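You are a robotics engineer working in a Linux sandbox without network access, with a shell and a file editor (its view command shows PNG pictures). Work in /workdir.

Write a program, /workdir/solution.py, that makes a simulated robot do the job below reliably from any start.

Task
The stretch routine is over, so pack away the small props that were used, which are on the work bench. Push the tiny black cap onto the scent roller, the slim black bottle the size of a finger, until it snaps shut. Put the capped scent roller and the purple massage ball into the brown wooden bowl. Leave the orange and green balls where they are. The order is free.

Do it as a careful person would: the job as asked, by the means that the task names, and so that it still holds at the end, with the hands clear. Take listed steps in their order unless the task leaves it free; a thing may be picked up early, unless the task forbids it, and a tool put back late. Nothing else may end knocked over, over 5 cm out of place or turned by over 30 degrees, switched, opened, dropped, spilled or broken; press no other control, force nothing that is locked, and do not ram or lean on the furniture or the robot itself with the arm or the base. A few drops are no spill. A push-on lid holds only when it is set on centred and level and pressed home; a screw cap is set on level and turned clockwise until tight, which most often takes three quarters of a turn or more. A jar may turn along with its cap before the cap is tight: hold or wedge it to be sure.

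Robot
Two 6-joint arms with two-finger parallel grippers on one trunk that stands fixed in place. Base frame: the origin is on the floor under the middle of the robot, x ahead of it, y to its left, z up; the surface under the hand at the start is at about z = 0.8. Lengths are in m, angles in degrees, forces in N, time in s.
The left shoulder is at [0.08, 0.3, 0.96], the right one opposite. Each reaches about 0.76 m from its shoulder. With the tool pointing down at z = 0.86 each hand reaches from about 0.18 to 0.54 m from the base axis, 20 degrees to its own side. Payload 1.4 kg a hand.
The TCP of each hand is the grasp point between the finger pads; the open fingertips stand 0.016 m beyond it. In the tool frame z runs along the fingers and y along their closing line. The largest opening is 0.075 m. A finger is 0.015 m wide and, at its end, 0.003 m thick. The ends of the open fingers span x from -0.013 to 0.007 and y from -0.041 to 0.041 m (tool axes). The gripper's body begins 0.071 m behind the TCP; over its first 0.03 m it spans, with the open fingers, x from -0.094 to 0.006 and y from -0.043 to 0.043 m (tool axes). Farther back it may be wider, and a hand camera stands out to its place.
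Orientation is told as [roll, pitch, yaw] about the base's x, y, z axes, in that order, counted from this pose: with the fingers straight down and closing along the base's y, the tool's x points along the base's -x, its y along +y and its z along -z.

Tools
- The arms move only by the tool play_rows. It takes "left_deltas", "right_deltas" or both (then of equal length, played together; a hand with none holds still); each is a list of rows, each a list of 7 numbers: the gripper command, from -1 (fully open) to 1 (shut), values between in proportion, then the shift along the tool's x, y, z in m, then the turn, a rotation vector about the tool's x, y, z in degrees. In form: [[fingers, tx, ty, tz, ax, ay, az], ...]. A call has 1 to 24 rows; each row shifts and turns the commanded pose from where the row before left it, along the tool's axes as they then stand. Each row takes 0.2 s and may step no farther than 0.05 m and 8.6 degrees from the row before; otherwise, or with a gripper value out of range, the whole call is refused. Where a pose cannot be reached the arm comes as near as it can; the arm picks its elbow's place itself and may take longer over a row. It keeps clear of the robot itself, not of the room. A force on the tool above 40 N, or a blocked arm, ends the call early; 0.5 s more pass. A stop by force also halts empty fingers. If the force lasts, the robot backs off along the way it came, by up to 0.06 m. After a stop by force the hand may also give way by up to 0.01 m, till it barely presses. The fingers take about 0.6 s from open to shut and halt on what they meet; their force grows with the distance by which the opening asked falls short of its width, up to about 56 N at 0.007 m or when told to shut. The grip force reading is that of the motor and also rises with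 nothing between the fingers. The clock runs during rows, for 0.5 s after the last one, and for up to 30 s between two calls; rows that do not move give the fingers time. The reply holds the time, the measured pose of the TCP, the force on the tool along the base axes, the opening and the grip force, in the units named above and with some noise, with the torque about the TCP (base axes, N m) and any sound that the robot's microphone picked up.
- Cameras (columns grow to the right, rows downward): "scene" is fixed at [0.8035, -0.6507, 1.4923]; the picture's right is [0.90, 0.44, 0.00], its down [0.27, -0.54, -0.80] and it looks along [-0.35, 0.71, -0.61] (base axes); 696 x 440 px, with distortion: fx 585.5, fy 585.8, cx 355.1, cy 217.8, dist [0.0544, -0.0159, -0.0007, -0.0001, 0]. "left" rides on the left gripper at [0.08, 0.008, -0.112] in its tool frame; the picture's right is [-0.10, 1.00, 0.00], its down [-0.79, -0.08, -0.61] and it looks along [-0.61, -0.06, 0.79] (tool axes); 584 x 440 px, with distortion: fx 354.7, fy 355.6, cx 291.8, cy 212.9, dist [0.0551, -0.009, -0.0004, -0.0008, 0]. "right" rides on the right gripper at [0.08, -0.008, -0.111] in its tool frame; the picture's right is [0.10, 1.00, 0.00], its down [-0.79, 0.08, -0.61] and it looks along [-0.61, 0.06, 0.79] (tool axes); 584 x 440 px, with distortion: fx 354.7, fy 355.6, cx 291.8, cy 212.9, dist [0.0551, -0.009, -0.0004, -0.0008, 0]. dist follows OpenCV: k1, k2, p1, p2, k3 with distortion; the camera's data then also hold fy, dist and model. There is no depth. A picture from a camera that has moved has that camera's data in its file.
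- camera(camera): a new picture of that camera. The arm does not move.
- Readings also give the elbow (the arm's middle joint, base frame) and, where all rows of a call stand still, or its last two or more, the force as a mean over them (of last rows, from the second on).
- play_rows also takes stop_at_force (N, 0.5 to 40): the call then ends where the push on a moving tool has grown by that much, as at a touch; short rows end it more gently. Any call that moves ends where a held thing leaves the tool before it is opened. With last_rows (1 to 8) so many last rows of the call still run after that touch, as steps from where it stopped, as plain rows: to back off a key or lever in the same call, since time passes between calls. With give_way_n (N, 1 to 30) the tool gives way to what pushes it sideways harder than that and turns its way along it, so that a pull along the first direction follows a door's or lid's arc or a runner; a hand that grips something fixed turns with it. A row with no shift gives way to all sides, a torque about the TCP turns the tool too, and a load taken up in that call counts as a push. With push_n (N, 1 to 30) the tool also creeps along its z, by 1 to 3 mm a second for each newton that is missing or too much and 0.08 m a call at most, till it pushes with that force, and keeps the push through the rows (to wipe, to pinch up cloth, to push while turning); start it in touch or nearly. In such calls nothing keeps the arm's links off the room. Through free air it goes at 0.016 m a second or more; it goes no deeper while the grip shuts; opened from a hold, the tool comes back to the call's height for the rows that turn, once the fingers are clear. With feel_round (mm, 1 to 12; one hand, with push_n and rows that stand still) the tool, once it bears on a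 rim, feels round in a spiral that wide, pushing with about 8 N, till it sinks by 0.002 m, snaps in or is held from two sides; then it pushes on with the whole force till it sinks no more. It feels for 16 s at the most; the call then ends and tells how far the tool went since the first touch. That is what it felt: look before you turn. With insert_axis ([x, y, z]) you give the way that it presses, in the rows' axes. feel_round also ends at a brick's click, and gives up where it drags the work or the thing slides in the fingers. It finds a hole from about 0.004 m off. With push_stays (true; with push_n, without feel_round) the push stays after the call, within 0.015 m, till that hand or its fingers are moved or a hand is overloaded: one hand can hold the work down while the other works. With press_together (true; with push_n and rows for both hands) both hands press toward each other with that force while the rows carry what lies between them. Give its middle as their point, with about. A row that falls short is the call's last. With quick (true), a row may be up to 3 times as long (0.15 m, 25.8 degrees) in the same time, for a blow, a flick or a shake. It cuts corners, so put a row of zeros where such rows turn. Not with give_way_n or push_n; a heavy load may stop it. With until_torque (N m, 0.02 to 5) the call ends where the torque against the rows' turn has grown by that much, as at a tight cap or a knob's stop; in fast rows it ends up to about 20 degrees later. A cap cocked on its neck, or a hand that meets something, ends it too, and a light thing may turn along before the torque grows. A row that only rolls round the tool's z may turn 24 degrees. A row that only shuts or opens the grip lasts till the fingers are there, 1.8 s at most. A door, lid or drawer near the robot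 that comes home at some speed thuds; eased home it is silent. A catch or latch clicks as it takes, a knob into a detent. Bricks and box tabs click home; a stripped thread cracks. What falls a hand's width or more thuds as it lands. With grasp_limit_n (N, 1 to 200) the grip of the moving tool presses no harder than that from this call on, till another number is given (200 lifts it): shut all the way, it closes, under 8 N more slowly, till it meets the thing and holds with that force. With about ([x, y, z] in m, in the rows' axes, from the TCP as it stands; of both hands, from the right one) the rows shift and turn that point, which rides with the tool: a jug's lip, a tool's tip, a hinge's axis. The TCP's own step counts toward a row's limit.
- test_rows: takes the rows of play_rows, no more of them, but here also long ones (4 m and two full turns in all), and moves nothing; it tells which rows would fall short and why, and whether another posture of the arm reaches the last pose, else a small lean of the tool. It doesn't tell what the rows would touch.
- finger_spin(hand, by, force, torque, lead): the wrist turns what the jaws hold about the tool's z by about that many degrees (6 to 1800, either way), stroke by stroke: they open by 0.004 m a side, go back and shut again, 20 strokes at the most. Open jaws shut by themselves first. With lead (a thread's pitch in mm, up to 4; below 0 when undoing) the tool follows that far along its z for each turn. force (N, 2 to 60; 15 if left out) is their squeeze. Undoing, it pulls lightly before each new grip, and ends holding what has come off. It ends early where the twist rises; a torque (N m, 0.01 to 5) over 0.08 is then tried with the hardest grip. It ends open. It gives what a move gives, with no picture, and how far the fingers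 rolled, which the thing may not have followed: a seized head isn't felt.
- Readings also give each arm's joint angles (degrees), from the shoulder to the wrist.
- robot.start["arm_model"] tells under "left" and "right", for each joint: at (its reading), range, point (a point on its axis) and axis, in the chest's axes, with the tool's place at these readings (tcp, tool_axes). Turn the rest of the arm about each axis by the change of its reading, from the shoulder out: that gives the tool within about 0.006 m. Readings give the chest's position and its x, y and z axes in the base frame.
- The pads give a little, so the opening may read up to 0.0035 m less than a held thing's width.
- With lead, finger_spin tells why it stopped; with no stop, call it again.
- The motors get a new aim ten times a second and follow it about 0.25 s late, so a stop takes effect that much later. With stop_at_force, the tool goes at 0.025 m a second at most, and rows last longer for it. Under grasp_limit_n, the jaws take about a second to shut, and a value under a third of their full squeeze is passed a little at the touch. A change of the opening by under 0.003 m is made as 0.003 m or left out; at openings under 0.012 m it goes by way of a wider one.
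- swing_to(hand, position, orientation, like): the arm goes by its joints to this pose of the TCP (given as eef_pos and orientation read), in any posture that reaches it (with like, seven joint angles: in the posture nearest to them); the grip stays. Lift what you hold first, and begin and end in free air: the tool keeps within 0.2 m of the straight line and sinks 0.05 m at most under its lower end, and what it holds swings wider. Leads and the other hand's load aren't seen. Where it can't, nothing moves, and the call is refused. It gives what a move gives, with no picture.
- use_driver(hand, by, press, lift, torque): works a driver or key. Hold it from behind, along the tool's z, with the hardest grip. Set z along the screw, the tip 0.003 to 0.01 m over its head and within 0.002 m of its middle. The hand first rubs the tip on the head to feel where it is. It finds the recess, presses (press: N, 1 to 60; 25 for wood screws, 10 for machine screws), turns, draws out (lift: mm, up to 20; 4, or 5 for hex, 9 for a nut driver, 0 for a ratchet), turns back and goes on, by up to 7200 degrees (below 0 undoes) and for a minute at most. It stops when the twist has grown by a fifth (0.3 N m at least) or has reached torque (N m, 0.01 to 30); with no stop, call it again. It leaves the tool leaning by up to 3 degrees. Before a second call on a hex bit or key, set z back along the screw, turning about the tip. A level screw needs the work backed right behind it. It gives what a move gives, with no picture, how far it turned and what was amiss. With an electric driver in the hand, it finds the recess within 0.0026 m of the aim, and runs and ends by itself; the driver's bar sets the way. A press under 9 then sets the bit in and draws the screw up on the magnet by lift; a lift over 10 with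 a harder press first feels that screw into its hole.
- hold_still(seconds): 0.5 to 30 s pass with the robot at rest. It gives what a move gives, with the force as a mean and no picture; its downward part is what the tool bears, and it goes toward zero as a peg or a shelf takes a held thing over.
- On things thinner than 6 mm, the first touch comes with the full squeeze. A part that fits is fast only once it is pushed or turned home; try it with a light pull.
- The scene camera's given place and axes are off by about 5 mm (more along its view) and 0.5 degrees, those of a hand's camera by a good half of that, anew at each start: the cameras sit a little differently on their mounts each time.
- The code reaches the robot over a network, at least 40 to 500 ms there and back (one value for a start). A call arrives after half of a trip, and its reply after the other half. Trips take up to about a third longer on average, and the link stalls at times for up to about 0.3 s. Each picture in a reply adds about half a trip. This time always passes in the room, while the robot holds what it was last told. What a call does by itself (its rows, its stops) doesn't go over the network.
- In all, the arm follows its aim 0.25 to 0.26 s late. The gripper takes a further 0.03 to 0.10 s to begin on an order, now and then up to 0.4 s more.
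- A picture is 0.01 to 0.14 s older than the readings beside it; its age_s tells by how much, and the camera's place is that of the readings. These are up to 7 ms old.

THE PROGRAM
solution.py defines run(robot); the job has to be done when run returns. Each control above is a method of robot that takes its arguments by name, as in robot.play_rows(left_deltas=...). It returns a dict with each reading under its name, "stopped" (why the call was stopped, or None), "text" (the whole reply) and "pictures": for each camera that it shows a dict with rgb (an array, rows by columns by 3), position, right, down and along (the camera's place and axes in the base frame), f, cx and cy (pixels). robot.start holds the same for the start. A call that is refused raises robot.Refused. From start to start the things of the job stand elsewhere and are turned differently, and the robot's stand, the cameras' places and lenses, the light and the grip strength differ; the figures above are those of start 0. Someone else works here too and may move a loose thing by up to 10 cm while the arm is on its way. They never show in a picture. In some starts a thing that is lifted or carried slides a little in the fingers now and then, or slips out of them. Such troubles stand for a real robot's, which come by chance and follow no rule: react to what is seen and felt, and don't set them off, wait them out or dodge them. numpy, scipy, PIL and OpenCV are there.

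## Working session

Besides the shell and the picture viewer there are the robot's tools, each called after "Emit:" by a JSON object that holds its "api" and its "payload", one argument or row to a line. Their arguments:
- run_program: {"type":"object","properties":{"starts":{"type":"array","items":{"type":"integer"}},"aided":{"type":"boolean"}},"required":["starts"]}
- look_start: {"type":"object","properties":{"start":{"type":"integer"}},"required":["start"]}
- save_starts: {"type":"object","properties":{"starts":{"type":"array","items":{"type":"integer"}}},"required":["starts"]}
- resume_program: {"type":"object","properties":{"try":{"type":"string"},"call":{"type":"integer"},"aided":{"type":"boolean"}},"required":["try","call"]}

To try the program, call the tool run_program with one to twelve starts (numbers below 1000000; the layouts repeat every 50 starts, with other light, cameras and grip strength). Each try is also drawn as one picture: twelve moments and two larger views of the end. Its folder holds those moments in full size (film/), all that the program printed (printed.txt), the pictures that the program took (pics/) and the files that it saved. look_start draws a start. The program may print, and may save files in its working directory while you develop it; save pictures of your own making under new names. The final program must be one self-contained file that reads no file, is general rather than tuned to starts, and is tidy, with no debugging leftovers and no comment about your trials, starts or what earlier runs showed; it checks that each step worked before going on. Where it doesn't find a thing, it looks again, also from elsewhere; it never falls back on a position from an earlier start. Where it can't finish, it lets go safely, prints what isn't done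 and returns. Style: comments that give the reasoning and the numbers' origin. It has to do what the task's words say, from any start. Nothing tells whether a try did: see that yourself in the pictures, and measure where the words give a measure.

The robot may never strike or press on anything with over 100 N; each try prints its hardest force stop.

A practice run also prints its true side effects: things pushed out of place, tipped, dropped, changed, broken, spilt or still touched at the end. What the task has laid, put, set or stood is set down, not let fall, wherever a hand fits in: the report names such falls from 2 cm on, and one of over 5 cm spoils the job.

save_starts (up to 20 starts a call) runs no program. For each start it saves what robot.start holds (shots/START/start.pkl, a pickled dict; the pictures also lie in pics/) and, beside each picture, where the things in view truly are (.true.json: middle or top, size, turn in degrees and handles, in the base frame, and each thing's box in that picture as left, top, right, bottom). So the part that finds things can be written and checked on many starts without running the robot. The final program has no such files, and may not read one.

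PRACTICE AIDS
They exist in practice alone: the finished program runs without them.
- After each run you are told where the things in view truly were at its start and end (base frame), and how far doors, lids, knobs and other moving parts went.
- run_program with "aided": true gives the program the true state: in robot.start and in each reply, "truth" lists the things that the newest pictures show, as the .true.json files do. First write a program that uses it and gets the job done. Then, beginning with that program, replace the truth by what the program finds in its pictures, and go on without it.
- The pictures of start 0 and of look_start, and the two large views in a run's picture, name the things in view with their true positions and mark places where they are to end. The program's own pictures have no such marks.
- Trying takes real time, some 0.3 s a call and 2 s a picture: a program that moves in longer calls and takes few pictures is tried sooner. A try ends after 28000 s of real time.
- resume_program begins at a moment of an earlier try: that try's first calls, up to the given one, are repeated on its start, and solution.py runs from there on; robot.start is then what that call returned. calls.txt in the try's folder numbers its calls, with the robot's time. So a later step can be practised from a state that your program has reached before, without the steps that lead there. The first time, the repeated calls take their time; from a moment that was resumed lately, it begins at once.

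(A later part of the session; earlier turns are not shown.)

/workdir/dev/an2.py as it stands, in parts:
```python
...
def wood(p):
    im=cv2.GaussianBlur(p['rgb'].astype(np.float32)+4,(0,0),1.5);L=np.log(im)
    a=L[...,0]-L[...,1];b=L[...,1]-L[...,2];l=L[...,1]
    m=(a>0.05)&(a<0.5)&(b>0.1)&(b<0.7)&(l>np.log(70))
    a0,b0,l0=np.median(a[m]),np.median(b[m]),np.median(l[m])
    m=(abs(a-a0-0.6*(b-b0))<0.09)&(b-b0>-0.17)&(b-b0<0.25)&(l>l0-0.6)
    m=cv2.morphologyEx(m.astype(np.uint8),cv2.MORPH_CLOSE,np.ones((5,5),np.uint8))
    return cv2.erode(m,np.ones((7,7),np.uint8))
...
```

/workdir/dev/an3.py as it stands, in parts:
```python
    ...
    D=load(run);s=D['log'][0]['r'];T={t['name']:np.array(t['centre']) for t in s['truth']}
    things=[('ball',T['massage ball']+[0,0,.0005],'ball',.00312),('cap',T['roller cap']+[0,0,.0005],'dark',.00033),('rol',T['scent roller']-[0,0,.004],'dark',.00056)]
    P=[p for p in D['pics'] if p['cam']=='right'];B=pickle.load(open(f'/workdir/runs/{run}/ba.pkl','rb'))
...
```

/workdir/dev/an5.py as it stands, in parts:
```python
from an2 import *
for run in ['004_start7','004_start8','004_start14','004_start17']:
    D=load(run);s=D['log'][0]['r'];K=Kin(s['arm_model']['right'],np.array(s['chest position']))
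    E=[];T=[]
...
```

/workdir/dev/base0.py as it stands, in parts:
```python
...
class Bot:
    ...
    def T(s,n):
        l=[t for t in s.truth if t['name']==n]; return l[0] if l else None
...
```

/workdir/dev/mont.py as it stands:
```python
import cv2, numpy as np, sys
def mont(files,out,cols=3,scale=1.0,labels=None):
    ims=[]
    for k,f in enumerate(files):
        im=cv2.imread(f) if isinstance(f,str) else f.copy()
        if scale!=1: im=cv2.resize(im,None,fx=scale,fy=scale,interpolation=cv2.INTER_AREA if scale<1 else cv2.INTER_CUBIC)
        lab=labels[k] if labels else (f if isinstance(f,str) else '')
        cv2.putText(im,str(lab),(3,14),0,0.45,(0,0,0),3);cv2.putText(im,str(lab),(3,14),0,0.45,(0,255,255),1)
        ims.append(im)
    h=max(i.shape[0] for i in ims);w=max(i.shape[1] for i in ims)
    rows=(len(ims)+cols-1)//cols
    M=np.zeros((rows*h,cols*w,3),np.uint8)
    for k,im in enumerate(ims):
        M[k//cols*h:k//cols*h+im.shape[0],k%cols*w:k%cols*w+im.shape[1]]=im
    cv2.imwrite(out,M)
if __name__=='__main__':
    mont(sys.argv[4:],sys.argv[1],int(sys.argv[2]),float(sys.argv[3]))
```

```bash
mkdir -p /workdir/src; cd /workdir; cat > src/10_head.py <<'E'
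"""Cap the scent roller, then put it and the purple massage ball into the wooden bowl.

The motors' readings are degrees off and the cap has about a millimetre of play on the
roller's neck, so each hand works from its own camera: matching the bench's wood grain
from picture to picture gives the camera's true pose, and the things are measured against
that. Lengths are in m; angles are in radians unless a name or comment says degrees.
"""
import itertools

import cv2
import numpy as np
from scipy.spatial.transform import Rotation

BENCH_Z = 0.8
UP = np.array([0.0, 0.0, 1.0])

# The things' sizes. Cap and roller are black rods of the same diameter.
ROD_RADIUS = 0.007
CAP_LENGTH = 0.021
BODY_LENGTH = 0.042         # the roller up to its shoulder
NECK_LENGTH = 0.006         # the metal neck over it, which the cap swallows
NECK_RADIUS = 0.0045
CAPPED_LENGTH = BODY_LENGTH + CAP_LENGTH
BALL_RADIUS = 0.0315
BOWL_RADIUS = 0.091
BOWL_HEIGHT = 0.057

FULL_GAP = 0.075


class Setback(Exception):
    """A step did not work out; the job looks at the bench afresh and goes on from there."""


def unit(v):
    return v / np.linalg.norm(v, axis=-1, keepdims=True)


def turn(rotvec):
    return cv2.Rodrigues(np.asarray(rotvec, float))[0]


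def rotvec(matrix):
    return Rotation.from_matrix(matrix).as_rotvec()


def flat_distance(a, b):
    return np.linalg.norm((np.asarray(a) - b)[..., :2], axis=-1)


def at_height(point, height):
    return np.array([point[0], point[1], BENCH_Z + height])


TOOL_DOWN = np.diag([-1.0, 1.0, -1.0])


def attitude(heading, pitch):
    """Tool axes with a level closing line, the fingers leaning `pitch` towards `heading`."""
    return turn(UP * heading) @ turn([0.0, -pitch, 0.0]) @ TOOL_DOWN


# ---------------------------------------------------------------- kinematics

class Chain:
    """One arm's kinematics as its motors read them."""

    JOINTS = [0, 1, 3, 4, 5, 6]     # the third of the seven readings is a dummy

    def __init__(self, model, chest):
        self.home = np.radians(model["at"])[self.JOINTS]
        self.low, self.high = np.radians(model["range"])[self.JOINTS].T
        self.points = np.array(model["point"])[self.JOINTS] + chest
        self.axes = unit(np.array(model["axis"])[self.JOINTS])
        self.home_position = np.array(model["tcp"]) + chest
        self.home_axes = Rotation.from_matrix(np.array(model["tool_axes"]).T).as_matrix()

    def forward(self, q):
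        """The tool's position and axes, and the Jacobian (shift over turn)."""
        rot, shift, axes, points = np.eye(3), np.zeros(3), [], []
        for axis, point, angle in zip(self.axes, self.points, q - self.home):
            axes.append(rot @ axis)
            points.append(rot @ point + shift)
            rot = rot @ turn(axis * angle)
            shift = points[-1] - rot @ point
        position = rot @ self.home_position + shift
        jacobian = np.vstack([np.cross(axes, position - np.array(points)).T, np.array(axes).T])
        return position, rot @ self.home_axes, jacobian

    def inverse(self, position, axes, q=None):
        """The joint angles that come nearest to a pose, and whether they reach it."""
        q = self.home if q is None else q
        weight = np.repeat([1.0, 0.2], 3)       # a turn counts with the hand's length
        for _ in range(25):
            p, r, jacobian = self.forward(q)
            error = weight * np.r_[position - p, rotvec(axes @ r.T)]
            if np.linalg.norm(error) < 1e-5:
                break
            jacobian = jacobian * weight[:, None]
            step = np.linalg.solve(jacobian.T @ jacobian + 1e-5 * np.eye(6), jacobian.T @ error)
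            q = np.clip(q + step * min(1.0, 0.4 / np.abs(step).max()), self.low, self.high)
        return q, np.linalg.norm(error) < 3e-4


E
cat > src/20_shot.py <<'E'
# ---------------------------------------------------------------- pictures

def blur(image, sigma):
    return cv2.GaussianBlur(image, (0, 0), sigma)


def sample(image, pixels, outside=0.0):
    """The image's values at an array of (column, row) positions."""
    where = np.asarray(pixels, np.float32)
    values = cv2.remap(image, where.reshape(-1, where.shape[-2], 2), None, cv2.INTER_LINEAR,
                       borderValue=outside)
    return values.reshape(where.shape[:-1] + image.shape[2:])


class Shot:
    """A picture with its camera. `origin` and `axes` hold the best known pose."""

    def __init__(self, picture):
        self.rgb = np.asarray(picture["rgb"])
        self.origin = np.array(picture["position"], float)
        self.axes = Rotation.from_matrix(
            np.array([picture["right"], picture["down"], picture["along"]]).T).as_matrix()
        self.focal = picture["f"]
        self.matrix = np.array([[self.focal, 0.0, picture["cx"]],
                                [0.0, picture.get("fy", self.focal), picture["cy"]],
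                                [0.0, 0.0, 1.0]])
        self.distortion = np.array(picture.get("dist", np.zeros(5)), float)
        self.value = blur(self.rgb.astype(np.float32), 0.6).max(axis=2)
        self.own_hand = np.zeros(self.value.shape, np.uint8)
        self.wood, self.wood_colour = self._find_wood()
        self.wood_value = self.wood_colour.max()

    def _find_wood(self):
        """Mask and colour of the bare bench: the commonest light, warm hue in the picture."""
        smooth = blur(self.rgb.astype(np.float32) + 4, 1.5)
        red, green, blue = np.log(smooth).transpose(2, 0, 1)
        warm, yellow = red - green, green - blue
        rough = (warm > 0.0) & (warm < 0.55) & (yellow > 0.12) & (yellow < 0.7) & (green > 4.3)
        if rough.sum() < 500:
            return np.zeros(rough.shape, np.uint8), np.percentile(smooth, 80, axis=(0, 1))
        colour = np.median(smooth[rough], axis=0)
        warm, yellow, green = (a - np.median(a[rough]) for a in (warm, yellow, green))
        # Grain and shadow deepen both hue ratios together, by about 0.6 to 1.
        mask = ((np.abs(warm - 0.6 * yellow) < 0.09) & (yellow > -0.17) & (yellow < 0.25)
                & (green > -0.6))
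        mask = cv2.morphologyEx(mask.astype(np.uint8), cv2.MORPH_CLOSE, np.ones((5, 5), np.uint8))
        return cv2.erode(mask, np.ones((5, 5), np.uint8)), colour

    def project(self, points):
        """Pixels of points; far off the picture for those behind or beside the camera."""
        local = (points - self.origin) @ self.axes
        depth = np.maximum(local[..., 2], 1e-3)
        x, y = local[..., 0] / depth, local[..., 1] / depth
        r2 = np.minimum(x * x + y * y, 2.0)     # the lens model only holds inside the picture
        k1, k2, p1, p2, k3 = self.distortion
        gain = 1 + r2 * (k1 + r2 * (k2 + r2 * k3))
        tilt = np.where(r2 < 2.0, 2 * (p1 * y + p2 * x), 0.0)
        bent = np.stack([x * (gain + tilt) + p2 * r2, y * (gain + tilt) + p1 * r2], axis=-1)
        return np.clip(bent * self.matrix.diagonal()[:2] + self.matrix[:2, 2], -5000, 5000)

    def rays(self, pixels):
        flat = cv2.undistortPoints(np.asarray(pixels, float).reshape(-1, 1, 2),
                                   self.matrix, self.distortion)[:, 0]
        return unit(np.c_[flat, np.ones(len(flat))]) @ self.axes.T

    def on_level(self, pixels, height):
        """Where the pixels' rays meet the level that lies `height` over the bench."""
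        rays = self.rays(pixels)
        reach = (BENCH_Z + height - self.origin[2]) / np.minimum(rays[:, 2], -1e-3)
        return self.origin + rays * reach[:, None]

    def shows(self, points):
        """Which points lie in the picture and off the camera's own hand."""
        return sample(self.own_hand, self.project(np.atleast_2d(points)), outside=1) == 0

    def edges(self, points, outward, reach, image=None, least_step=None):
        """Seek a dark-to-light edge within `reach` pixels of each point of an outline.

        Gives the outward directions in the picture, the edges' distances along them, and
        which points have such an edge at all.
        """
        if image is None:
            # Black against lit or shaded wood rises by well over a twentieth of the wood's
            # brightness a pixel; the grain, and black against the grey fingers, do not.
            image, least_step = np.minimum(self.value, self.wood_value), 0.07 * self.wood_value
        pixels = self.project(points)
        normals = unit(self.project(points + 1e-4 * outward) - pixels + 1e-12)
        steps = np.arange(-reach - 1, reach + 1.01, 0.5)
        lines = pixels[:, None] + normals[:, None] * steps[:, None]
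        profile = sample(image, lines, outside=np.nan)
        rise = np.nan_to_num(profile[:, 2:] - profile[:, :-2])
        best = rise[:, 1:-1].argmax(axis=1) + 1
        before, peak, after = (rise[np.arange(len(rise)), best + k] for k in (-1, 0, 1))
        between = 0.5 * (before - after) / np.minimum(before - 2 * peak + after, -1e-6)
        found = (peak > least_step) & (peak >= np.maximum(before, after))
        return normals, steps[best + 1] + 0.5 * np.clip(between, -1, 1), found

    def sensitivity(self, points, normals):
        """Pixels that outline points move along their normals per metre in x, y and z."""
        pixels = self.project(points)
        return np.stack([((self.project(points + 1e-4 * e) - pixels) * normals).sum(axis=1) / 1e-4
                         for e in np.eye(3)], axis=1)


def robust_step(design, misses, scale, pull, spread):
    """One reweighted least-squares step; `pull` leads back to a prior of that `spread`."""
    weighted = design.T / (1 + (misses / scale) ** 2)
    prior = np.asarray(spread, float) ** -2.0
    return np.linalg.solve(weighted @ design + np.diag(prior), weighted @ misses + prior * pull)


# ---------------------------------------------------------------- the gripper's shape

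# A finger is a triangular blade. Its sections, measured on pictures taken by the other
# hand: (z, far x, near x, thickness) in tool axes.
FINGER_SECTIONS = np.array([[0.016, -0.005, 0.006, 0.003],
                            [-0.010, -0.028, 0.006, 0.008],
                            [-0.031, -0.047, 0.006, 0.017],
                            [-0.047, -0.070, 0.006, 0.024],
                            [-0.055, -0.094, 0.006, 0.027],
                            [-0.072, -0.094, 0.006, 0.028]])


def section_corners(section, gap, side):
    z, far, near, thickness = section
    return np.array([[x, side * (gap / 2 + t), z] for x in (far, near) for t in (0.0, thickness)])


def draw_own_hand(shot, position, axes, gap):
    """Mark where the gripper at this pose covers the picture of its own camera."""
    pieces = [np.vstack([section_corners(a, gap, side), section_corners(b, gap, side)])
              for a, b in itertools.pairwise(FINGER_SECTIONS) for side in (-1, 1)]
    pieces.append(np.array(list(itertools.product((-0.094, 0.006), (-0.048, 0.048),
                                                  (-0.062, -0.10)))))
    mask = np.zeros_like(shot.own_hand)
    for piece in pieces:
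        pixels = np.round(shot.project(position + piece @ axes.T)).astype(np.int32)
        cv2.fillConvexPoly(mask, cv2.convexHull(pixels), 1)
    shot.own_hand = cv2.dilate(mask, np.ones((5, 5), np.uint8))
    shot.wood[shot.own_hand > 0] = 0


def finger_offset(shot, position, axes, gap):
    """How far the open fingers appear from their nominal place, in tool axes.

    The camera sits some millimetres off its mount; this is that error, reversed.
    """
    points, outward = [], []
    for side in (-1, 1):
        for z in np.linspace(0.012, -0.006, 8):
            _, far, near, thickness = (np.interp(-z, -FINGER_SECTIONS[:, 0], column)
                                       for column in FINGER_SECTIONS.T)
            points += [[far, side * gap / 2, z], [near, side * (gap / 2 + thickness), z]]
            outward += [[0, -side, 0], [0, side, 0]]
        points += [[0.0055, side * (gap / 2 + t), 0.0155] for t in (0.0008, 0.0012, 0.0016)]
        outward += [[0.8, 0, 0.6]] * 3
    points, outward = position + np.array(points) @ axes.T, np.array(outward) @ axes.T
    shift = np.zeros(3)
    for reach in (24, 24, 16, 8, 4, 2, 2):
        normals, misses, found = shot.edges(points + shift, outward, reach)
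        design = shot.sensitivity(points + shift, normals)
        shift += robust_step(design[found], misses[found], reach / 2, -shift, [0.003] * 3)
    return shift @ axes


E
cat > src/30_survey.py <<'E'
# ---------------------------------------------------------------- where a hand truly is

class TopView:
    """A shot's wood grain, drawn from above on a grid that all shots share."""

    CELL = 0.001
    HALF_PATCH = 14
    STRIDE = 16
    NODES = np.stack(np.meshgrid(np.arange(10, 68), np.arange(-42, 43), indexing="ij"),
                     axis=-1).reshape(-1, 2) * STRIDE

    @classmethod
    def place(cls, cells):
        cells = np.asarray(cells, float)
        return np.concatenate([cells * cls.CELL, np.full(cells.shape[:-1] + (1,), BENCH_Z)], -1)

    @classmethod
    def coverage(cls, shot):
        """The grid nodes that a shot shows as wood, at no more than 3.5 mm to a pixel."""
        points = cls.place(cls.NODES)
        height = max(shot.origin[2] - BENCH_Z, 1e-3)
        footprint = ((points - shot.origin) ** 2).sum(axis=1) / (height * shot.focal)
        return (sample(shot.wood, shot.project(points)) > 0) & (footprint < 0.0035)

    def __init__(self, shot, nodes, margin):
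        self.corner = nodes.min(axis=0) - margin
        rows, columns = nodes.max(axis=0) + margin + 1 - self.corner
        pixels = shot.project(self.place(np.indices((rows, columns)).transpose(1, 2, 0)
                                         + self.corner))
        grey = np.log(blur(shot.rgb.astype(np.float32).mean(axis=2) + 4, 0.7))
        self.mask = sample(shot.wood, pixels).astype(np.float32)
        grain = sample(grey, pixels) * self.mask
        # The band from 1 to 3.5 mm keeps the grain and drops the arms' soft shadows.
        fine, coarse = (blur(grain, s) / (blur(self.mask, s) + 1e-6) for s in (1.0, 3.5))
        self.grain = (fine - coarse) * self.mask

    def around(self, image, node, half):
        i, j = node - self.corner
        return image[i - half:i + half + 1, j - half:j + half + 1]


def match_patch(patch, window):
    """A patch's shift from the middle of a window, with its weight matrix, or None."""
    scores = cv2.matchTemplate(window, patch, cv2.TM_CCOEFF_NORMED)
    best = np.array(np.unravel_index(scores.argmax(), scores.shape))
    if scores.max() < 0.7 or best.min() == 0 or best.max() == len(scores) - 1:
        return None
    shift = best - (len(scores) - 1) / 2
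    slopes = np.stack([g.ravel() for g in np.gradient(patch)]).astype(float)
    structure = slopes @ slopes.T + 1e-6 * np.eye(2)
    for _ in range(4):
        row, column = shift + (len(window) - 1) / 2
        other = cv2.getRectSubPix(window, patch.shape, (column, row))
        rest = (patch - other * np.linalg.norm(patch) / (np.linalg.norm(other) + 1e-9)).ravel()
        shift = shift + np.clip(0.8 * np.linalg.solve(structure, slopes @ rest), -1, 1)
    # Straight grain tells nothing along itself; the structure tensor weighs that in. About
    # 25 neighbouring cells share their noise, and no match is trusted below 0.05 cells.
    covariance = np.linalg.inv(structure) * 25 * rest.var() + 0.05 ** 2 * np.eye(2)
    return shift, np.linalg.cholesky(np.linalg.inv(covariance)).T / TopView.CELL


def match_grain(first, second, reach):
    """Rays of two shots (camera axes) to the same spots of grain, with weights, or None."""
    nodes = TopView.NODES[TopView.coverage(first) & TopView.coverage(second)]
    if len(nodes) < 12:
        return None
    half = TopView.HALF_PATCH
    a, b = (TopView(shot, nodes, half + reach) for shot in (first, second))
    nodes = [n for n in nodes if all(v.around(v.mask, n, half + 1).all() for v in (a, b))]
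    nodes = nodes[::1 + len(nodes) // 160]
    matches = []
    for node in nodes:
        match = match_patch(a.around(a.grain, node, half), b.around(b.grain, node, half + reach))
        if match:
            matches.append(((TopView.place(node) - first.origin) @ first.axes,
                            (TopView.place(node + match[0]) - second.origin) @ second.axes,
                            match[1]))
    if len(matches) < max(8, 0.4 * len(nodes)):
        return None
    return [np.array(column) for column in zip(*matches)]


def bench_hits(shot, rays):
    rays = rays @ shot.axes.T
    return shot.origin + rays * ((BENCH_Z - shot.origin[2]) / rays[:, 2:])


def hit_jacobian(shot, hits):
    """How the hits move on the bench as the camera shifts and turns."""
    rays = hits - shot.origin
    slide = np.zeros((len(rays), 2, 3))
    slide[:, 0, 0] = slide[:, 1, 1] = 1.0
    slide[:, :, 2] = -rays[:, :2] / rays[:, 2:]
    return np.concatenate([slide, np.cross(rays[:, None], slide)], axis=2)


class Survey:
    """Fits the poses of one hand's shots, and with them the errors of its arm.

    The errors are six joint offsets, a tilt of the arm's foot about x and y, and a shift of
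    the tool at the home pose. Mean (the sag under gravity) and spread come from calibrating
    such arms against the bench; they leave about 1.2 mm and 0.2 degrees of play a shot.
    """

    ERROR_MEAN = np.r_[np.radians([0, 1.1, 0, 0, 0, 0, 0, -1.25]), np.zeros(3)]
    ERROR_SPREAD = np.r_[np.radians([0.4, 0.5, 0.8, 3.5, 1.5, 3.0, 0.3, 0.4]), [0.002] * 3]
    PLAY = np.repeat([0.0012, np.radians(0.2)], 3)

    def __init__(self, chain, picture):
        self.chain = chain
        self.errors = self.ERROR_MEAN.copy()
        self.shots, self.joints, self.links = [], [], {}
        shot = Shot(picture)
        self.read_mount = (shot.origin - chain.home_position) @ chain.home_axes
        self.mount = self.read_mount
        self.mount_axes = chain.home_axes.T @ shot.axes
        self.mount_offsets = []

    def _frame(self, errors):
        tilt = turn([errors[6], errors[7], 0.0])
        home = self.chain.forward(self.chain.home + errors[:6])[0]
        return tilt, self.chain.home_position + errors[8:] - tilt @ home

    def tool_pose(self, q, errors=None):
        """The tool's true pose at these joint readings."""
        errors = self.errors if errors is None else errors
        tilt, shift = self._frame(errors)
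        position, axes, _ = self.chain.forward(q + errors[:6])
        return tilt @ position + shift, tilt @ axes

    def joints_for(self, position, axes, near=None):
        """The joint readings that truly give a pose, and whether it can be reached."""
        tilt, shift = self._frame(self.errors)
        q, reached = self.chain.inverse((position - shift) @ tilt, tilt.T @ axes, near)
        return q - self.errors[:6], reached

    def tool_in(self, shot):
        """The tool's pose as this shot has it."""
        axes = shot.axes @ self.mount_axes.T
        return shot.origin - axes @ self.mount, axes

    def _camera_pose(self, q, errors):
        position, axes = self.tool_pose(q, errors)
        return position + axes @ self.mount, axes @ self.mount_axes

    def is_tied(self, shot):
        """Whether the shot's pose rests on the grain and not on the readings alone."""
        return any(self.shots[k] is shot for pair in self.links for k in pair)

    def add(self, picture, gap):
        shot = Shot(picture)
        axes = shot.axes @ self.mount_axes.T
        position = shot.origin - axes @ self.read_mount
        if gap > 0.9 * FULL_GAP and len(self.mount_offsets) < 5:
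            self.mount_offsets.append(finger_offset(shot, position, axes, gap))
            self.mount = self.read_mount - np.median(self.mount_offsets, axis=0)
        q = self.chain.inverse(position, axes, self.joints[-1] if self.joints else None)[0]
        shot.origin, shot.axes = self._camera_pose(q, self.errors)
        draw_own_hand(shot, *self.tool_in(shot), gap)
        self.shots.append(shot)
        self.joints.append(q)
        # While the arm's errors are unknown the grain may lie 2 cm off; later a few mm.
        for reach in (20, 6) if len(self.links) < 8 else (8,):
            self._link(len(self.shots) - 1, reach)
            self._adjust()
        return shot

    def _link(self, new, reach):
        """Match a shot with the one before it and with the two that overlap it most."""
        seen = TopView.coverage(self.shots[new])
        overlap = [(seen & TopView.coverage(shot)).sum() for shot in self.shots[:new]]
        for old in {*np.argsort(overlap)[-2:], *range(new)[-1:]}:
            self.links.pop((old, new), None)
            matches = match_grain(self.shots[old], self.shots[new], reach)
            if matches:
                self.links[old, new] = matches

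    def _adjust(self):
        """Bundle adjustment of all camera poses and the arm's errors."""
        count = len(self.errors)
        size = count + 6 * len(self.shots)

        def slots(k):
            return count + 6 * k + np.arange(6)

        def offset(pose, other):
            return np.r_[pose[0] - other[0], rotvec(pose[1] @ other[1].T)]

        by_errors = []
        for q in self.joints:
            pose = self._camera_pose(q, self.errors)
            by_errors.append(np.array([offset(self._camera_pose(q, self.errors + 1e-4 * e), pose)
                                       for e in np.eye(count)]).T / 1e-4)
        for outlier in (30, 10, 5, 2, 2, 2):    # in standard deviations of a match
            normal, gradient = np.zeros((size, size)), np.zeros(size)

            def include(index, design, misses):
                normal[np.ix_(index, index)] += design.T @ design
                gradient[index] += design.T @ misses

            include(np.arange(count), np.diag(1 / self.ERROR_SPREAD),
                    (self.errors - self.ERROR_MEAN) / self.ERROR_SPREAD)
            for k, (shot, q) in enumerate(zip(self.shots, self.joints)):
                misses = offset((shot.origin, shot.axes), self._camera_pose(q, self.errors))
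                include(np.r_[:count, slots(k)],
                        np.c_[-by_errors[k], np.eye(6)] / self.PLAY[:, None], misses / self.PLAY)
            for (i, j), (rays_a, rays_b, weights) in self.links.items():
                a, b = self.shots[i], self.shots[j]
                hits = bench_hits(a, rays_a)
                misses = (weights @ (hits - bench_hits(b, rays_b))[:, :2, None])[..., 0]
                design = weights @ np.concatenate([hit_jacobian(a, hits),
                                                   -hit_jacobian(b, hits)], axis=2)
                trust = (1 + (misses ** 2).sum(axis=1) / outlier ** 2) ** -0.5
                include(np.r_[slots(i), slots(j)], (design * trust[:, None, None]).reshape(-1, 12),
                        (misses * trust[:, None]).ravel())
            step = -np.linalg.solve(normal, gradient)
            self.errors = self.errors + step[:count]
            for shot, move in zip(self.shots, step[count:].reshape(-1, 6)):
                shot.origin, shot.axes = shot.origin + move[:3], turn(move[3:]) @ shot.axes


E
cat > dev/lib.py <<'E'
import glob,pickle,json,sys,time
for _f in sorted(glob.glob('/workdir/src/*.py')): exec(compile(open(_f).read(),_f,'exec'))
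np.set_printoptions(precision=2,suppress=True,linewidth=160)
from mont import mont
def load(run): return pickle.load(open(glob.glob(f'/workdir/runs/{run}/log.pkl')[0],'rb'))
def start(i): return pickle.load(open(f'/workdir/shots/{i}/start.pkl','rb'))
def truth(i):
    d={}
    for t in json.load(open(f'/workdir/shots/{i}/pics/000_scene.true.json'))['things']: d.setdefault(t['name'],np.array(t['centre']))
    return d
E
cat > dev/t1.py <<'E'
from lib import *
for side in ('right','left'):
    O=[]
    for i in range(40):
        s=start(i);ch=Chain(s['arm_model'][side],s['chest position']);sh=Shot(s['pictures'][side])
        O.append(finger_offset(sh,ch.home_position,ch.home_axes,0.075)*1e3)
    O=np.array(O);print(side,O.mean(0),O.std(0),np.abs(O).max(0),O[[7,8,14,17]].ravel())
D=load('005_start20');s=D['log'][0]['r'];ims=[]
for side in ('right','left'):
  ch=Chain(s['arm_model'][side],s['chest position']);P=[p for p in D['pics'] if p['cam']==side and p['tag'] in('gap','start')]
  S=Survey(ch,P[0])
  for p in P:
    g=p['r'][side+'_finger_gap'];sh=Shot(p);pos,ax=S.tool_in(sh);o=finger_offset(sh,pos,ax,g);print(side,g,o*1e3)
    if g in (0.075,0.014) and p['tag']=='gap':
        draw_own_hand(sh,pos+ax@o,ax,g);im=sh.rgb[...,::-1].copy();cv2.drawContours(im,cv2.findContours(sh.own_hand,1,1)[0],-1,(0,0,255));ims.append(im[130:])
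mont(ims,'/tmp/m1.png',2,1.3)
for run in ['004_start7','004_start17']:
    D=load(run);s=D['log'][0]['r'];side='right';ch=Chain(s['arm_model'][side],s['chest position']);P=[p for p in D['pics'] if p['cam']==side]
    S=Survey(ch,P[0]);B=pickle.load(open(f'/workdir/runs/{run}/ba.pkl','rb'))
    for k,p in enumerate(P[:25]):
        t=time.time();sh=S.add(p,p['r'][side+'_finger_gap'])
        if k<6 or k%6==0: print(k,len(S.links),np.degrees(S.errors[:8]),S.errors[8:]*1e3,(sh.origin-B[k][0])*1e3,np.degrees(rotvec(sh.axes@B[k][1].T)),'%.1fs'%(time.time()-t))
E
cd dev; python3 t1.py
```

```text
right [-0.91 -0.19  2.49] [2.23 1.75 2.92] [6.36 4.84 9.09] [ 1.1   3.66  2.53  1.24 -2.93  1.89 -5.3   0.07  3.94 -6.19 -0.01  5.35]
left [-0.25 -0.45  1.5 ] [2.36 1.97 3.21] [ 8.19  5.35 14.42] [ 1.16  1.77  1.11  3.69 -0.13  3.72  0.02  0.77  2.18 -1.31  0.41  0.67]
right 0.075 [-2.55 -1.58  5.81]
right 0.06 [-2.75 -1.54  6.14]
right 0.045 [-2.93 -1.58  6.43]
right 0.03 [-3.25 -1.53  7.16]
right 0.014 [-3.78 -1.51  8.09]
right 0.0 [ 0.33 -0.09  1.7 ]
right 0.075 [-2.56 -1.58  5.81]
left 0.075 [-2.06 -3.91 -0.23]
left 0.06 [-2.22 -3.92 -0.  ]
left 0.045 [-2.62 -4.01  0.75]
left 0.03 [-3.11 -4.03  1.52]
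left 0.014 [-4.18 -4.25  3.29]
left 0.0 [-1.22 -5.51 -0.89]
left 0.075 [-2.06 -3.92 -0.24]
0 0 [ 0.    1.1   0.    0.    0.    0.    0.   -1.25] [0. 0. 0.] [-2.26  0.75  7.23] [0.56 4.21 0.22] 0.0s
1 1 [ 0.    1.09 -0.02 -3.94  0.53 -0.15 -0.02 -1.25] [ 0.   -0.   -0.02] [-9.92  1.48  1.87] [0.04 0.21 0.35] 0.2s
2 3 [ 0.    1.17 -0.23 -4.22  0.73  1.32 -0.03 -1.17] [ 0.  -0.   0.1] [-9.75  2.08  1.36] [-0.13 -0.29 -0.98] 0.2s
3 5 [ 0.    1.13 -0.16 -4.08  0.64  1.86 -0.   -1.12] [ 0.   -0.   -0.38] [-6.6   3.16  0.69] [ 0.03 -0.08 -1.5 ] 0.2s
4 8 [-0.    1.09 -0.18 -3.94  0.57  2.02  0.01 -1.16] [ 0.    0.   -0.39] [-9.26  5.63  1.03] [ 0.07  0.   -1.69] 0.4s
5 11 [-0.    1.1  -0.21 -3.91  0.58  2.09  0.02 -1.2 ] [ 0.    0.   -0.63] [-7.67  1.44  1.79] [ 0.1   0.02 -1.86] 0.3s
6 13 [-0.    1.09 -0.2  -3.92  0.64  2.05  0.07 -1.17] [ 0.    0.   -0.69] [-9.56  0.44  1.47] [ 0.07 -0.03 -1.84] 0.2s
12 29 [-0.    1.07 -0.22 -4.03  0.74  2.02  0.09 -0.93] [-0.   -0.   -0.47] [-7.58  7.07  2.07] [-0.01  0.03 -1.8 ] 0.3s
18 45 [-0.    0.91 -0.14 -4.    0.76  2.01  0.1  -0.88] [ 0.   -0.   -0.25] [-3.72  7.25  2.02] [-0.05  0.05 -1.79] 0.4s
24 60 [-0.    0.94 -0.17 -4.06  0.74  1.99  0.05 -0.83] [ 0.   -0.   -0.23] [-1.97  4.01  0.6 ] [-0.01 -0.1  -1.71] 0.3s
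0 0 [ 0.    1.1   0.    0.    0.    0.    0.   -1.25] [0. 0. 0.] [ -2.38 -10.46  -4.56] [-0.61 -4.11 -0.85] 0.0s
1 1 [-0.    1.22  0.32  3.99 -0.55 -0.12  0.01 -1.17] [ 0.   -0.    0.18] [  7.71 -11.56   2.97] [-0.15  0.49 -0.74] 0.2s
2 3 [ 0.    1.18  0.03  4.28 -0.23 -3.83 -0.05 -1.17] [-0.    0.    0.92] [  8.25 -10.84   2.72] [-0.25  0.24  3.13] 0.2s
3 5 [ 0.01  1.07  0.14  4.41 -0.51 -3.51 -0.2  -1.27] [-0.    0.    1.12] [ 3.33 -9.72  2.03] [-0.12  0.11  2.78] 0.2s
4 8 [ 0.01  1.11  0.16  4.34 -0.61 -3.47 -0.24 -1.25] [0.   0.   1.06] [  5.09 -15.89   2.42] [-0.1   0.09  2.66] 0.4s
5 11 [ 0.01  1.13  0.06  4.45 -0.66 -3.42 -0.24 -1.27] [0.   0.   0.97] [ 5.82 -9.04  2.25] [-0.07  0.08  2.67] 0.2s
6 13 [ 0.01  1.14  0.02  4.51 -0.62 -3.4  -0.2  -1.28] [ 0.   -0.    0.59] [ 8.58 -9.33  1.6 ] [-0.04  0.04  2.64] 0.2s
12 28 [ 0.    1.14 -0.21  4.67 -0.56 -3.43 -0.12 -1.18] [0.   0.   0.98] [  2.29 -14.98   3.32] [-0.04  0.06  2.61] 0.3s
18 44 [ 0.    1.04 -0.15  4.73 -0.52 -3.45 -0.06 -1.22] [-0.    0.    0.97] [ -2.63 -11.75   2.76] [-0.05  0.02  2.61] 0.4s
24 61 [ 0.    1.07 -0.17  4.7  -0.53 -3.47 -0.06 -1.2 ] [ 0.   -0.    0.79] [-1.82 -7.41  2.5 ] [ 0.   -0.01  2.63] 0.4s
```

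View /tmp/m1.png

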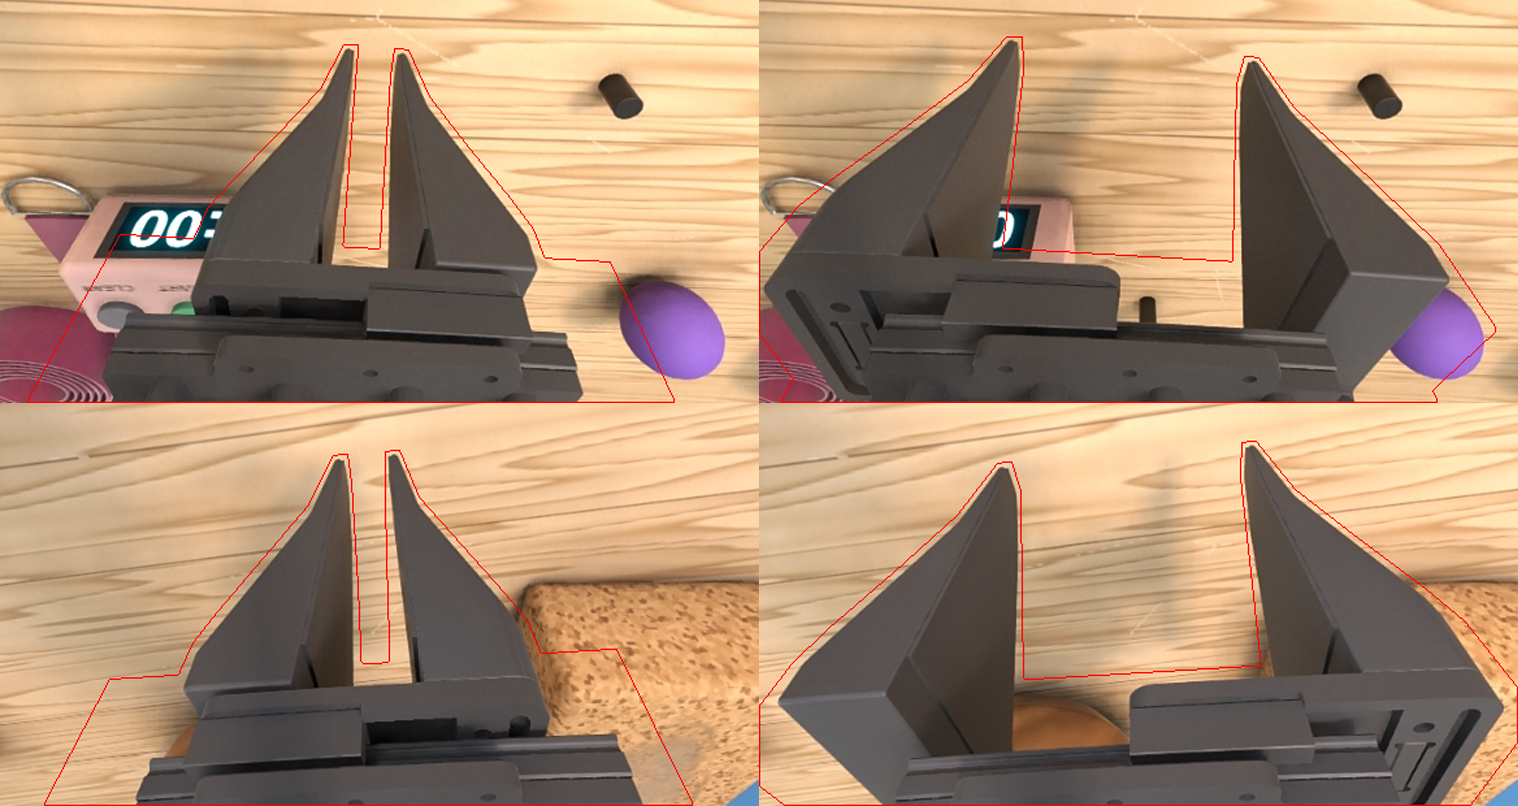

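```bash
cd /workdir; cat > src/40_rods.py <<'E'
# ---------------------------------------------------------------- the cap and the roller

class Rod:
    """A black cylinder: the cap, the bare roller or the capped one. `axis` points to its top."""

    def __init__(self, length, centre, axis=UP):
        self.length, self.centre, self.axis = length, np.asarray(centre, float), axis

    @property
    def foot(self):
        return self.centre - self.axis * self.length / 2

    @property
    def top(self):
        return self.centre + self.axis * self.length / 2

    @property
    def stands(self):
        return abs(self.axis[2]) > 0.9

    def seen_from(self, position, axes):
        """The rod in the axes of a tool at this pose."""
        return Rod(self.length, (self.centre - position) @ axes, self.axis @ axes)

    def carried_to(self, position, axes):
        """The reverse of `seen_from`."""
        return Rod(self.length, position + axes @ self.centre, axes @ self.axis)

    def outline(self, eye):
        """Points on the silhouette and the outward directions there."""
        view = eye - self.centre
        across = view - self.axis * (view @ self.axis)
        front, side = unit(across), unit(np.cross(self.axis, across))
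        graze = np.arccos(min(1.0, ROD_RADIUS / np.linalg.norm(across)))

        def radial(angles):
            return np.outer(np.cos(angles), front) + np.outer(np.sin(angles), side)

        points, outward = [], []
        along = np.arange(0.0015, self.length - 0.001, 0.0015)
        for normal in radial([-graze, graze]):
            points.append(self.foot + np.outer(along, self.axis) + ROD_RADIUS * normal)
            outward.append(np.tile(normal, (len(along), 1)))
        for end, face in ((self.foot, -self.axis), (self.top, self.axis)):
            # An end that faces the eye is outlined by its far rim, the other by its near rim.
            angles = np.linspace(-1.2, 1.2, 11) + (np.pi if (eye - end) @ face > 0 else 0.0)
            normals = radial(angles)
            rim = end + ROD_RADIUS * normals
            out = unit(np.cross(np.cross(self.axis, normals), rim - eye))
            points.append(rim)
            outward.append(out * np.sign((out * (normals + face)).sum(axis=1))[:, None])
        points, outward = np.vstack(points), np.vstack(outward)
        if self.length == BODY_LENGTH and (eye - self.top) @ self.axis > 0:
            # The bright neck hides the middle of the shoulder's far rim.
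            keep = (np.abs((points - self.top) @ side) > NECK_RADIUS + 0.001) | (
                (points - self.top) @ self.axis < -0.0005)
            points, outward = points[keep], outward[keep]
        return points, outward


# The ways in which a rod may be off, each a shift and a turn of one standard deviation.
STANDING = np.diag([0.01, 0.01, 0, 0, 0, 0])[:2]
LYING = np.vstack([STANDING, [0, 0, 0, 0, 0, 0.5]])


def fit_rod(shot, rod, freedom=None, reaches=(6, 3, 2, 2)):
    """The rod moved onto its edges in a shot, and the share of its outline that lies on them.

    Outline behind the camera's own fingers does not count, unless little else is left.
    """
    if freedom is None:
        freedom = STANDING if rod.stands else LYING
    start, amounts = rod, np.zeros(len(freedom))
    for reach in (*reaches, 0):
        points, outward = rod.outline(shot.origin)
        normals, misses, found = shot.edges(points, outward, reach or 2)
        shown = shot.shows(points)
        found &= shown
        if reach:
            shift = shot.sensitivity(points, normals)
            design = np.c_[shift, np.cross(points - rod.centre, shift)] @ freedom.T
            amounts += robust_step(design[found], misses[found], reach ** 2 / 6, -amounts,
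                                   np.ones(len(amounts)))
            move = amounts @ freedom
            rod = Rod(rod.length, start.centre + move[:3], turn(move[3:]) @ start.axis)
    # The rims are rounded by about 0.5 mm, which shows from close by.
    slack = 0.7 + 0.0004 * shot.focal / np.linalg.norm(rod.centre - shot.origin)
    return rod, (found & (np.abs(misses) < slack)).sum() / max(shown.sum(), 0.4 * len(points))


E
cat > dev/t2.py <<'E'
from lib import *
from scipy.optimize import least_squares
import lib
for run in ['004_start7','004_start8','004_start14','004_start17']:
    D=load(run);s=D['log'][0]['r'];side='right';ch=Chain(s['arm_model'][side],s['chest position']);P=[p for p in D['pics'] if p['cam']==side]
    S=Survey(ch,P[0]);T={t['name']:np.array(t['centre']) for t in s['truth']}
    for p in P: S.add(p,p['r'][side+'_finger_gap'])
    for n,L in (('roller cap',CAP_LENGTH),('scent roller',BODY_LENGTH)):
        F=[]
        for sh in S.shots:
            r,sc=fit_rod(sh,Rod(L,at_height(T[n],L/2)),reaches=(10,6,3,2,2))
            if sc>0.8 and sh.shows(r.outline(sh.origin)[0]).all(): F.append((sh,r,sc))
        C=np.array([f[1].centre for f in F]);d=np.array([np.linalg.norm(f[0].origin-f[1].centre) for f in F])
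        A=[];y=[]
        for sh,r,sc in F:
            pts,out=r.outline(sh.origin);nn,m,f=sh.edges(pts,out,2);J=sh.sensitivity(pts,nn)
            rad=(pts-r.centre)*[1,1,0];rad=unit(rad);top=pts[:,2]>r.top[2]-1e-5;bot=pts[:,2]<r.foot[2]+1e-5
            A.append(np.c_[J[:,:2],(J*rad).sum(1),J[:,2]*top,J[:,2]*bot,np.ones(len(J))*1e3][f]);y.append((m+J@(r.centre-C.mean(0)))[f])
        A=np.vstack(A);y=np.concatenate(y);x=np.linalg.lstsq(A,y,rcond=None)[0]
        print(run,n,len(F),'off',(C.mean(0)-T[n])[:2]*1e3,'std',C.std(0)[:2]*1e3,'near',C[d<.25].std(0)[:2]*1e3,'dx dy dr dtop dbot px',x*1e3,(y-A@x).std().round(2))
E
cd dev; python3 t2.py
```

```text
004_start7 roller cap 1 off [1.34 0.48] std [0. 0.] near [nan nan] dx dy dr dtop dbot px [-9.03 -5.58  1.91 15.86 14.9  -3.89] 0.19
004_start7 scent roller 18 off [3.19 1.2 ] std [0.07 0.23] near [0.02 0.14] dx dy dr dtop dbot px [-0.61 -0.35 -0.03 -0.17  0.3  -0.3 ] 0.2
numpy/_core/_methods.py:222: RuntimeWarning: Degrees of freedom <= 0 for slice
  ret = _var(a, axis=axis, dtype=dtype, out=out, ddof=ddof,
numpy/_core/_methods.py:180: RuntimeWarning: invalid value encountered in divide
  arrmean = um.true_divide(arrmean, div, out=arrmean,
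numpy/_core/_methods.py:211: RuntimeWarning: invalid value encountered in divide
  ret = um.true_divide(
Traceback (most recent call last):
  File "/workdir/dev/t2.py", line 19, in <module>
    A=np.vstack(A);y=np.concatenate(y);x=np.linalg.lstsq(A,y,rcond=None)[0]
ValueError: need at least one array to concatenate
```

```bash
cd /workdir/dev; sed -i 's/if sc>0.8 and/if sc>0.55 and/; s/^        C=np.array/        if len(F)<3: continue\n        C=np.array/; s/(y-A@x).std().round(2))/(y-A@x).std().round(2),np.median([f[2] for f in F]).round(2))/' t2.py; python3 t2.py 2>/dev/null
```

```text
004_start7 scent roller 18 off [3.19 1.2 ] std [0.07 0.23] near [0.02 0.14] dx dy dr dtop dbot px [-0.61 -0.35 -0.03 -0.17  0.3  -0.3 ] 0.2 1.0
004_start8 roller cap 7 off [ 1.41 -0.22] std [0.11 0.32] near [0.09 0.31] dx dy dr dtop dbot px [-0.67 -0.07 -0.24  0.27  0.47 -0.6 ] 0.23 0.6
004_start8 scent roller 18 off [3.45 0.4 ] std [0.33 0.37] near [nan nan] dx dy dr dtop dbot px [-1.1  -0.49 -0.07 -0.29  0.12 -0.55] 0.27 0.95
004_start14 roller cap 8 off [ 1.85 -0.29] std [0.07 0.13] near [0.08 0.19] dx dy dr dtop dbot px [-0.17  0.01 -0.34 -0.17 -0.18 -0.31] 0.26 0.86
004_start14 scent roller 23 off [ 2.99 -0.53] std [0.16 0.21] near [0.13 0.1 ] dx dy dr dtop dbot px [-0.68 -0.28 -0.11 -0.47  0.23 -0.26] 0.2 0.99
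004_start17 roller cap 9 off [0.48 1.74] std [0.07 0.04] near [0.08 0.05] dx dy dr dtop dbot px [-0.05  0.02 -0.35 -0.05 -0.27 -0.13] 0.26 1.0
004_start17 scent roller 19 off [2.26 2.24] std [0.08 0.11] near [0.08 0.13] dx dy dr dtop dbot px [-0.48 -0.08 -0.09 -0.15  0.21 -0.15] 0.17 1.0
```

```bash
cd /workdir/dev; cat > t3.py <<'E'
from lib import *
D=load('006_start2');s=D['log'][0]['r'];ch=Chain(s['arm_model']['right'],s['chest position'])
def rpy(o): return Rotation.from_euler('xyz',o,degrees=True).as_matrix()@TOOL_DOWN
for dec in (9,4):
  p,R=ch.home_position,ch.home_axes;out=[]
  for e in D['log'][1:]:
    for row in e['k'].get('right_deltas',[]):
        row=np.round(row,dec);p=p+R@row[1:4];R=R@turn(np.radians(row[4:]))
    r=e['r'];q=np.radians(r['right_joint angles'])[ch.JOINTS];qc=ch.inverse(p,R,q)[0]
    if e['name']=='hold_still':
        pp,RR,J=ch.forward(q);Jt=J[:3]+np.cross(J[3:].T,RR@[0.004,0,.016]).T;rad=unit((pp-ch.points[0])*[1,1,0])
        out.append((np.degrees(qc-q)[1:4],(rad@Jt)[1:4]*100,Jt[2,1:4]*100,r['right_mean force'],r['right_moment']))
  for k in (0,1,2,6,11,12,13,14,19,23): print(dec,*out[k])
E
python3 t3.py
cd ..; python3 - <<'E'
import re
s=open('src/20_shot.py').read()
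s=s.replace("[[0.016, -0.005, 0.006, 0.003],","[[0.016, -0.005, 0.006, 0.0025],").replace("[-0.010, -0.028, 0.006, 0.008]","[-0.010, -0.028, 0.006, 0.007]")
open('src/20_shot.py','w').write(s)
E
cd dev; python3 t1.py | head -16
```

```text
9 [ 0.56  0.05 -0.12] [-14.92 -36.07 -25.67] [-34.23 -18.42   4.58] [-0.22, 0.03, 1.42] [0.02, 0.06, 0.02]
9 [ 0.44  0.3  -0.14] [-15.42 -36.39 -25.68] [-34.34 -18.31   4.53] [-0.39, -0.1, 1.47] [0.01, 0.05, 0.0]
9 [ 0.63 -0.08  0.14] [-15.95 -36.84 -25.69] [-34.29 -18.15   4.49] [0.03, -0.04, 1.82] [0.04, 0.03, -0.01]
9 [ 2.54  1.28 -3.23] [-16.11 -36.95 -25.68] [-34.26 -18.05   4.53] [0.87, 0.09, 11.42] [-0.01, 0.07, 0.0]
9 [ 5.4   2.51 -7.31] [-16.22 -37.03 -25.68] [-34.26 -18.01   4.53] [-2.59, -0.31, 23.23] [0.02, 0.04, -0.05]
9 [ 0.02  1.14 -0.47] [-14.75 -35.21 -25.18] [-46.62 -29.94  -6.79] [0.24, -0.04, 1.62] [-0.02, 0.07, -0.02]
9 [ 0.19  1.07 -0.48] [-15.14 -35.52 -25.16] [-46.63 -29.84  -6.83] [0.0, -0.05, 1.87] [0.03, 0.07, -0.01]
9 [ 0.08  1.18 -0.57] [-15.69 -35.89 -25.18] [-46.64 -29.64  -6.79] [-0.69, 0.32, 1.79] [-0.02, 0.05, 0.0]
9 [ 2.34  2.38 -3.94] [-16.16 -36.24 -25.16] [-46.65 -29.51  -6.83] [-1.96, -0.68, 12.35] [-0.07, 0.14, 0.02]
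9 [ 4.82  2.84 -6.57] [-16.25 -36.36 -25.13] [-46.67 -29.56  -6.97] [-6.85, -2.09, 20.26] [-0.06, 0.18, -0.02]
4 [ 0.68  0.19 -0.38] [-14.92 -36.07 -25.67] [-34.23 -18.42   4.58] [-0.22, 0.03, 1.42] [0.02, 0.06, 0.02]
4 [ 0.57  0.43 -0.41] [-15.42 -36.39 -25.68] [-34.34 -18.31   4.53] [-0.39, -0.1, 1.47] [0.01, 0.05, 0.0]
4 [ 0.78  0.06 -0.14] [-15.95 -36.84 -25.69] [-34.29 -18.15   4.49] [0.03, -0.04, 1.82] [0.04, 0.03, -0.01]
4 [ 2.75  1.42 -3.58] [-16.11 -36.95 -25.68] [-34.26 -18.05   4.53] [0.87, 0.09, 11.42] [-0.01, 0.07, 0.0]
4 [ 5.7   2.62 -7.72] [-16.22 -37.03 -25.68] [-34.26 -18.01   4.53] [-2.59, -0.31, 23.23] [0.02, 0.04, -0.05]
4 [ 0.7   0.31 -0.32] [-14.75 -35.21 -25.18] [-46.62 -29.94  -6.79] [0.24, -0.04, 1.62] [-0.02, 0.07, -0.02]
4 [ 0.87  0.23 -0.31] [-15.14 -35.52 -25.16] [-46.63 -29.84  -6.83] [0.0, -0.05, 1.87] [0.03, 0.07, -0.01]
4 [ 0.75  0.33 -0.4 ] [-15.69 -35.89 -25.18] [-46.64 -29.64  -6.79] [-0.69, 0.32, 1.79] [-0.02, 0.05, 0.0]
4 [ 2.99  1.5  -3.7 ] [-16.16 -36.24 -25.16] [-46.65 -29.51  -6.83] [-1.96, -0.68, 12.35] [-0.07, 0.14, 0.02]
4 [ 5.44  1.94 -6.29] [-16.25 -36.36 -25.13] [-46.67 -29.56  -6.97] [-6.85, -2.09, 20.26] [-0.06, 0.18, -0.02]
right [ 0.08 -0.32  1.09] [2.22 1.73 2.9 ] [5.39 4.88 7.72] [ 1.76  3.42  1.68  2.3  -2.97  0.32 -4.27 -0.06  2.47 -5.21 -0.12  4.01]
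left [ 0.72 -0.32  0.1 ] [2.35 1.96 3.37] [ 7.44  5.35 14.41] [ 2.2   1.86 -0.43  4.66 -0.04  2.29  1.    0.85  0.8  -0.31  0.5  -0.61]
right 0.075 [-1.59 -1.65  4.49]
right 0.06 [-1.52 -1.65  4.29]
right 0.045 [-1.44 -1.66  4.34]
right 0.03 [-1.19 -1.71  3.92]
right 0.014 [-0.6  -1.74  3.01]
right 0.0 [ 1.25 -0.79  0.03]
right 0.075 [-1.6  -1.64  4.5 ]
left 0.075 [-1.14 -3.77 -1.57]
left 0.06 [-1.06 -3.75 -1.67]
left 0.045 [-0.94 -3.76 -1.83]
left 0.03 [-0.83 -3.72 -2.  ]
left 0.014 [-0.24 -3.64 -3.04]
left 0.0 [-1.25 -4.72 -1.23]
left 0.075 [-1.12 -3.77 -1.57]
```

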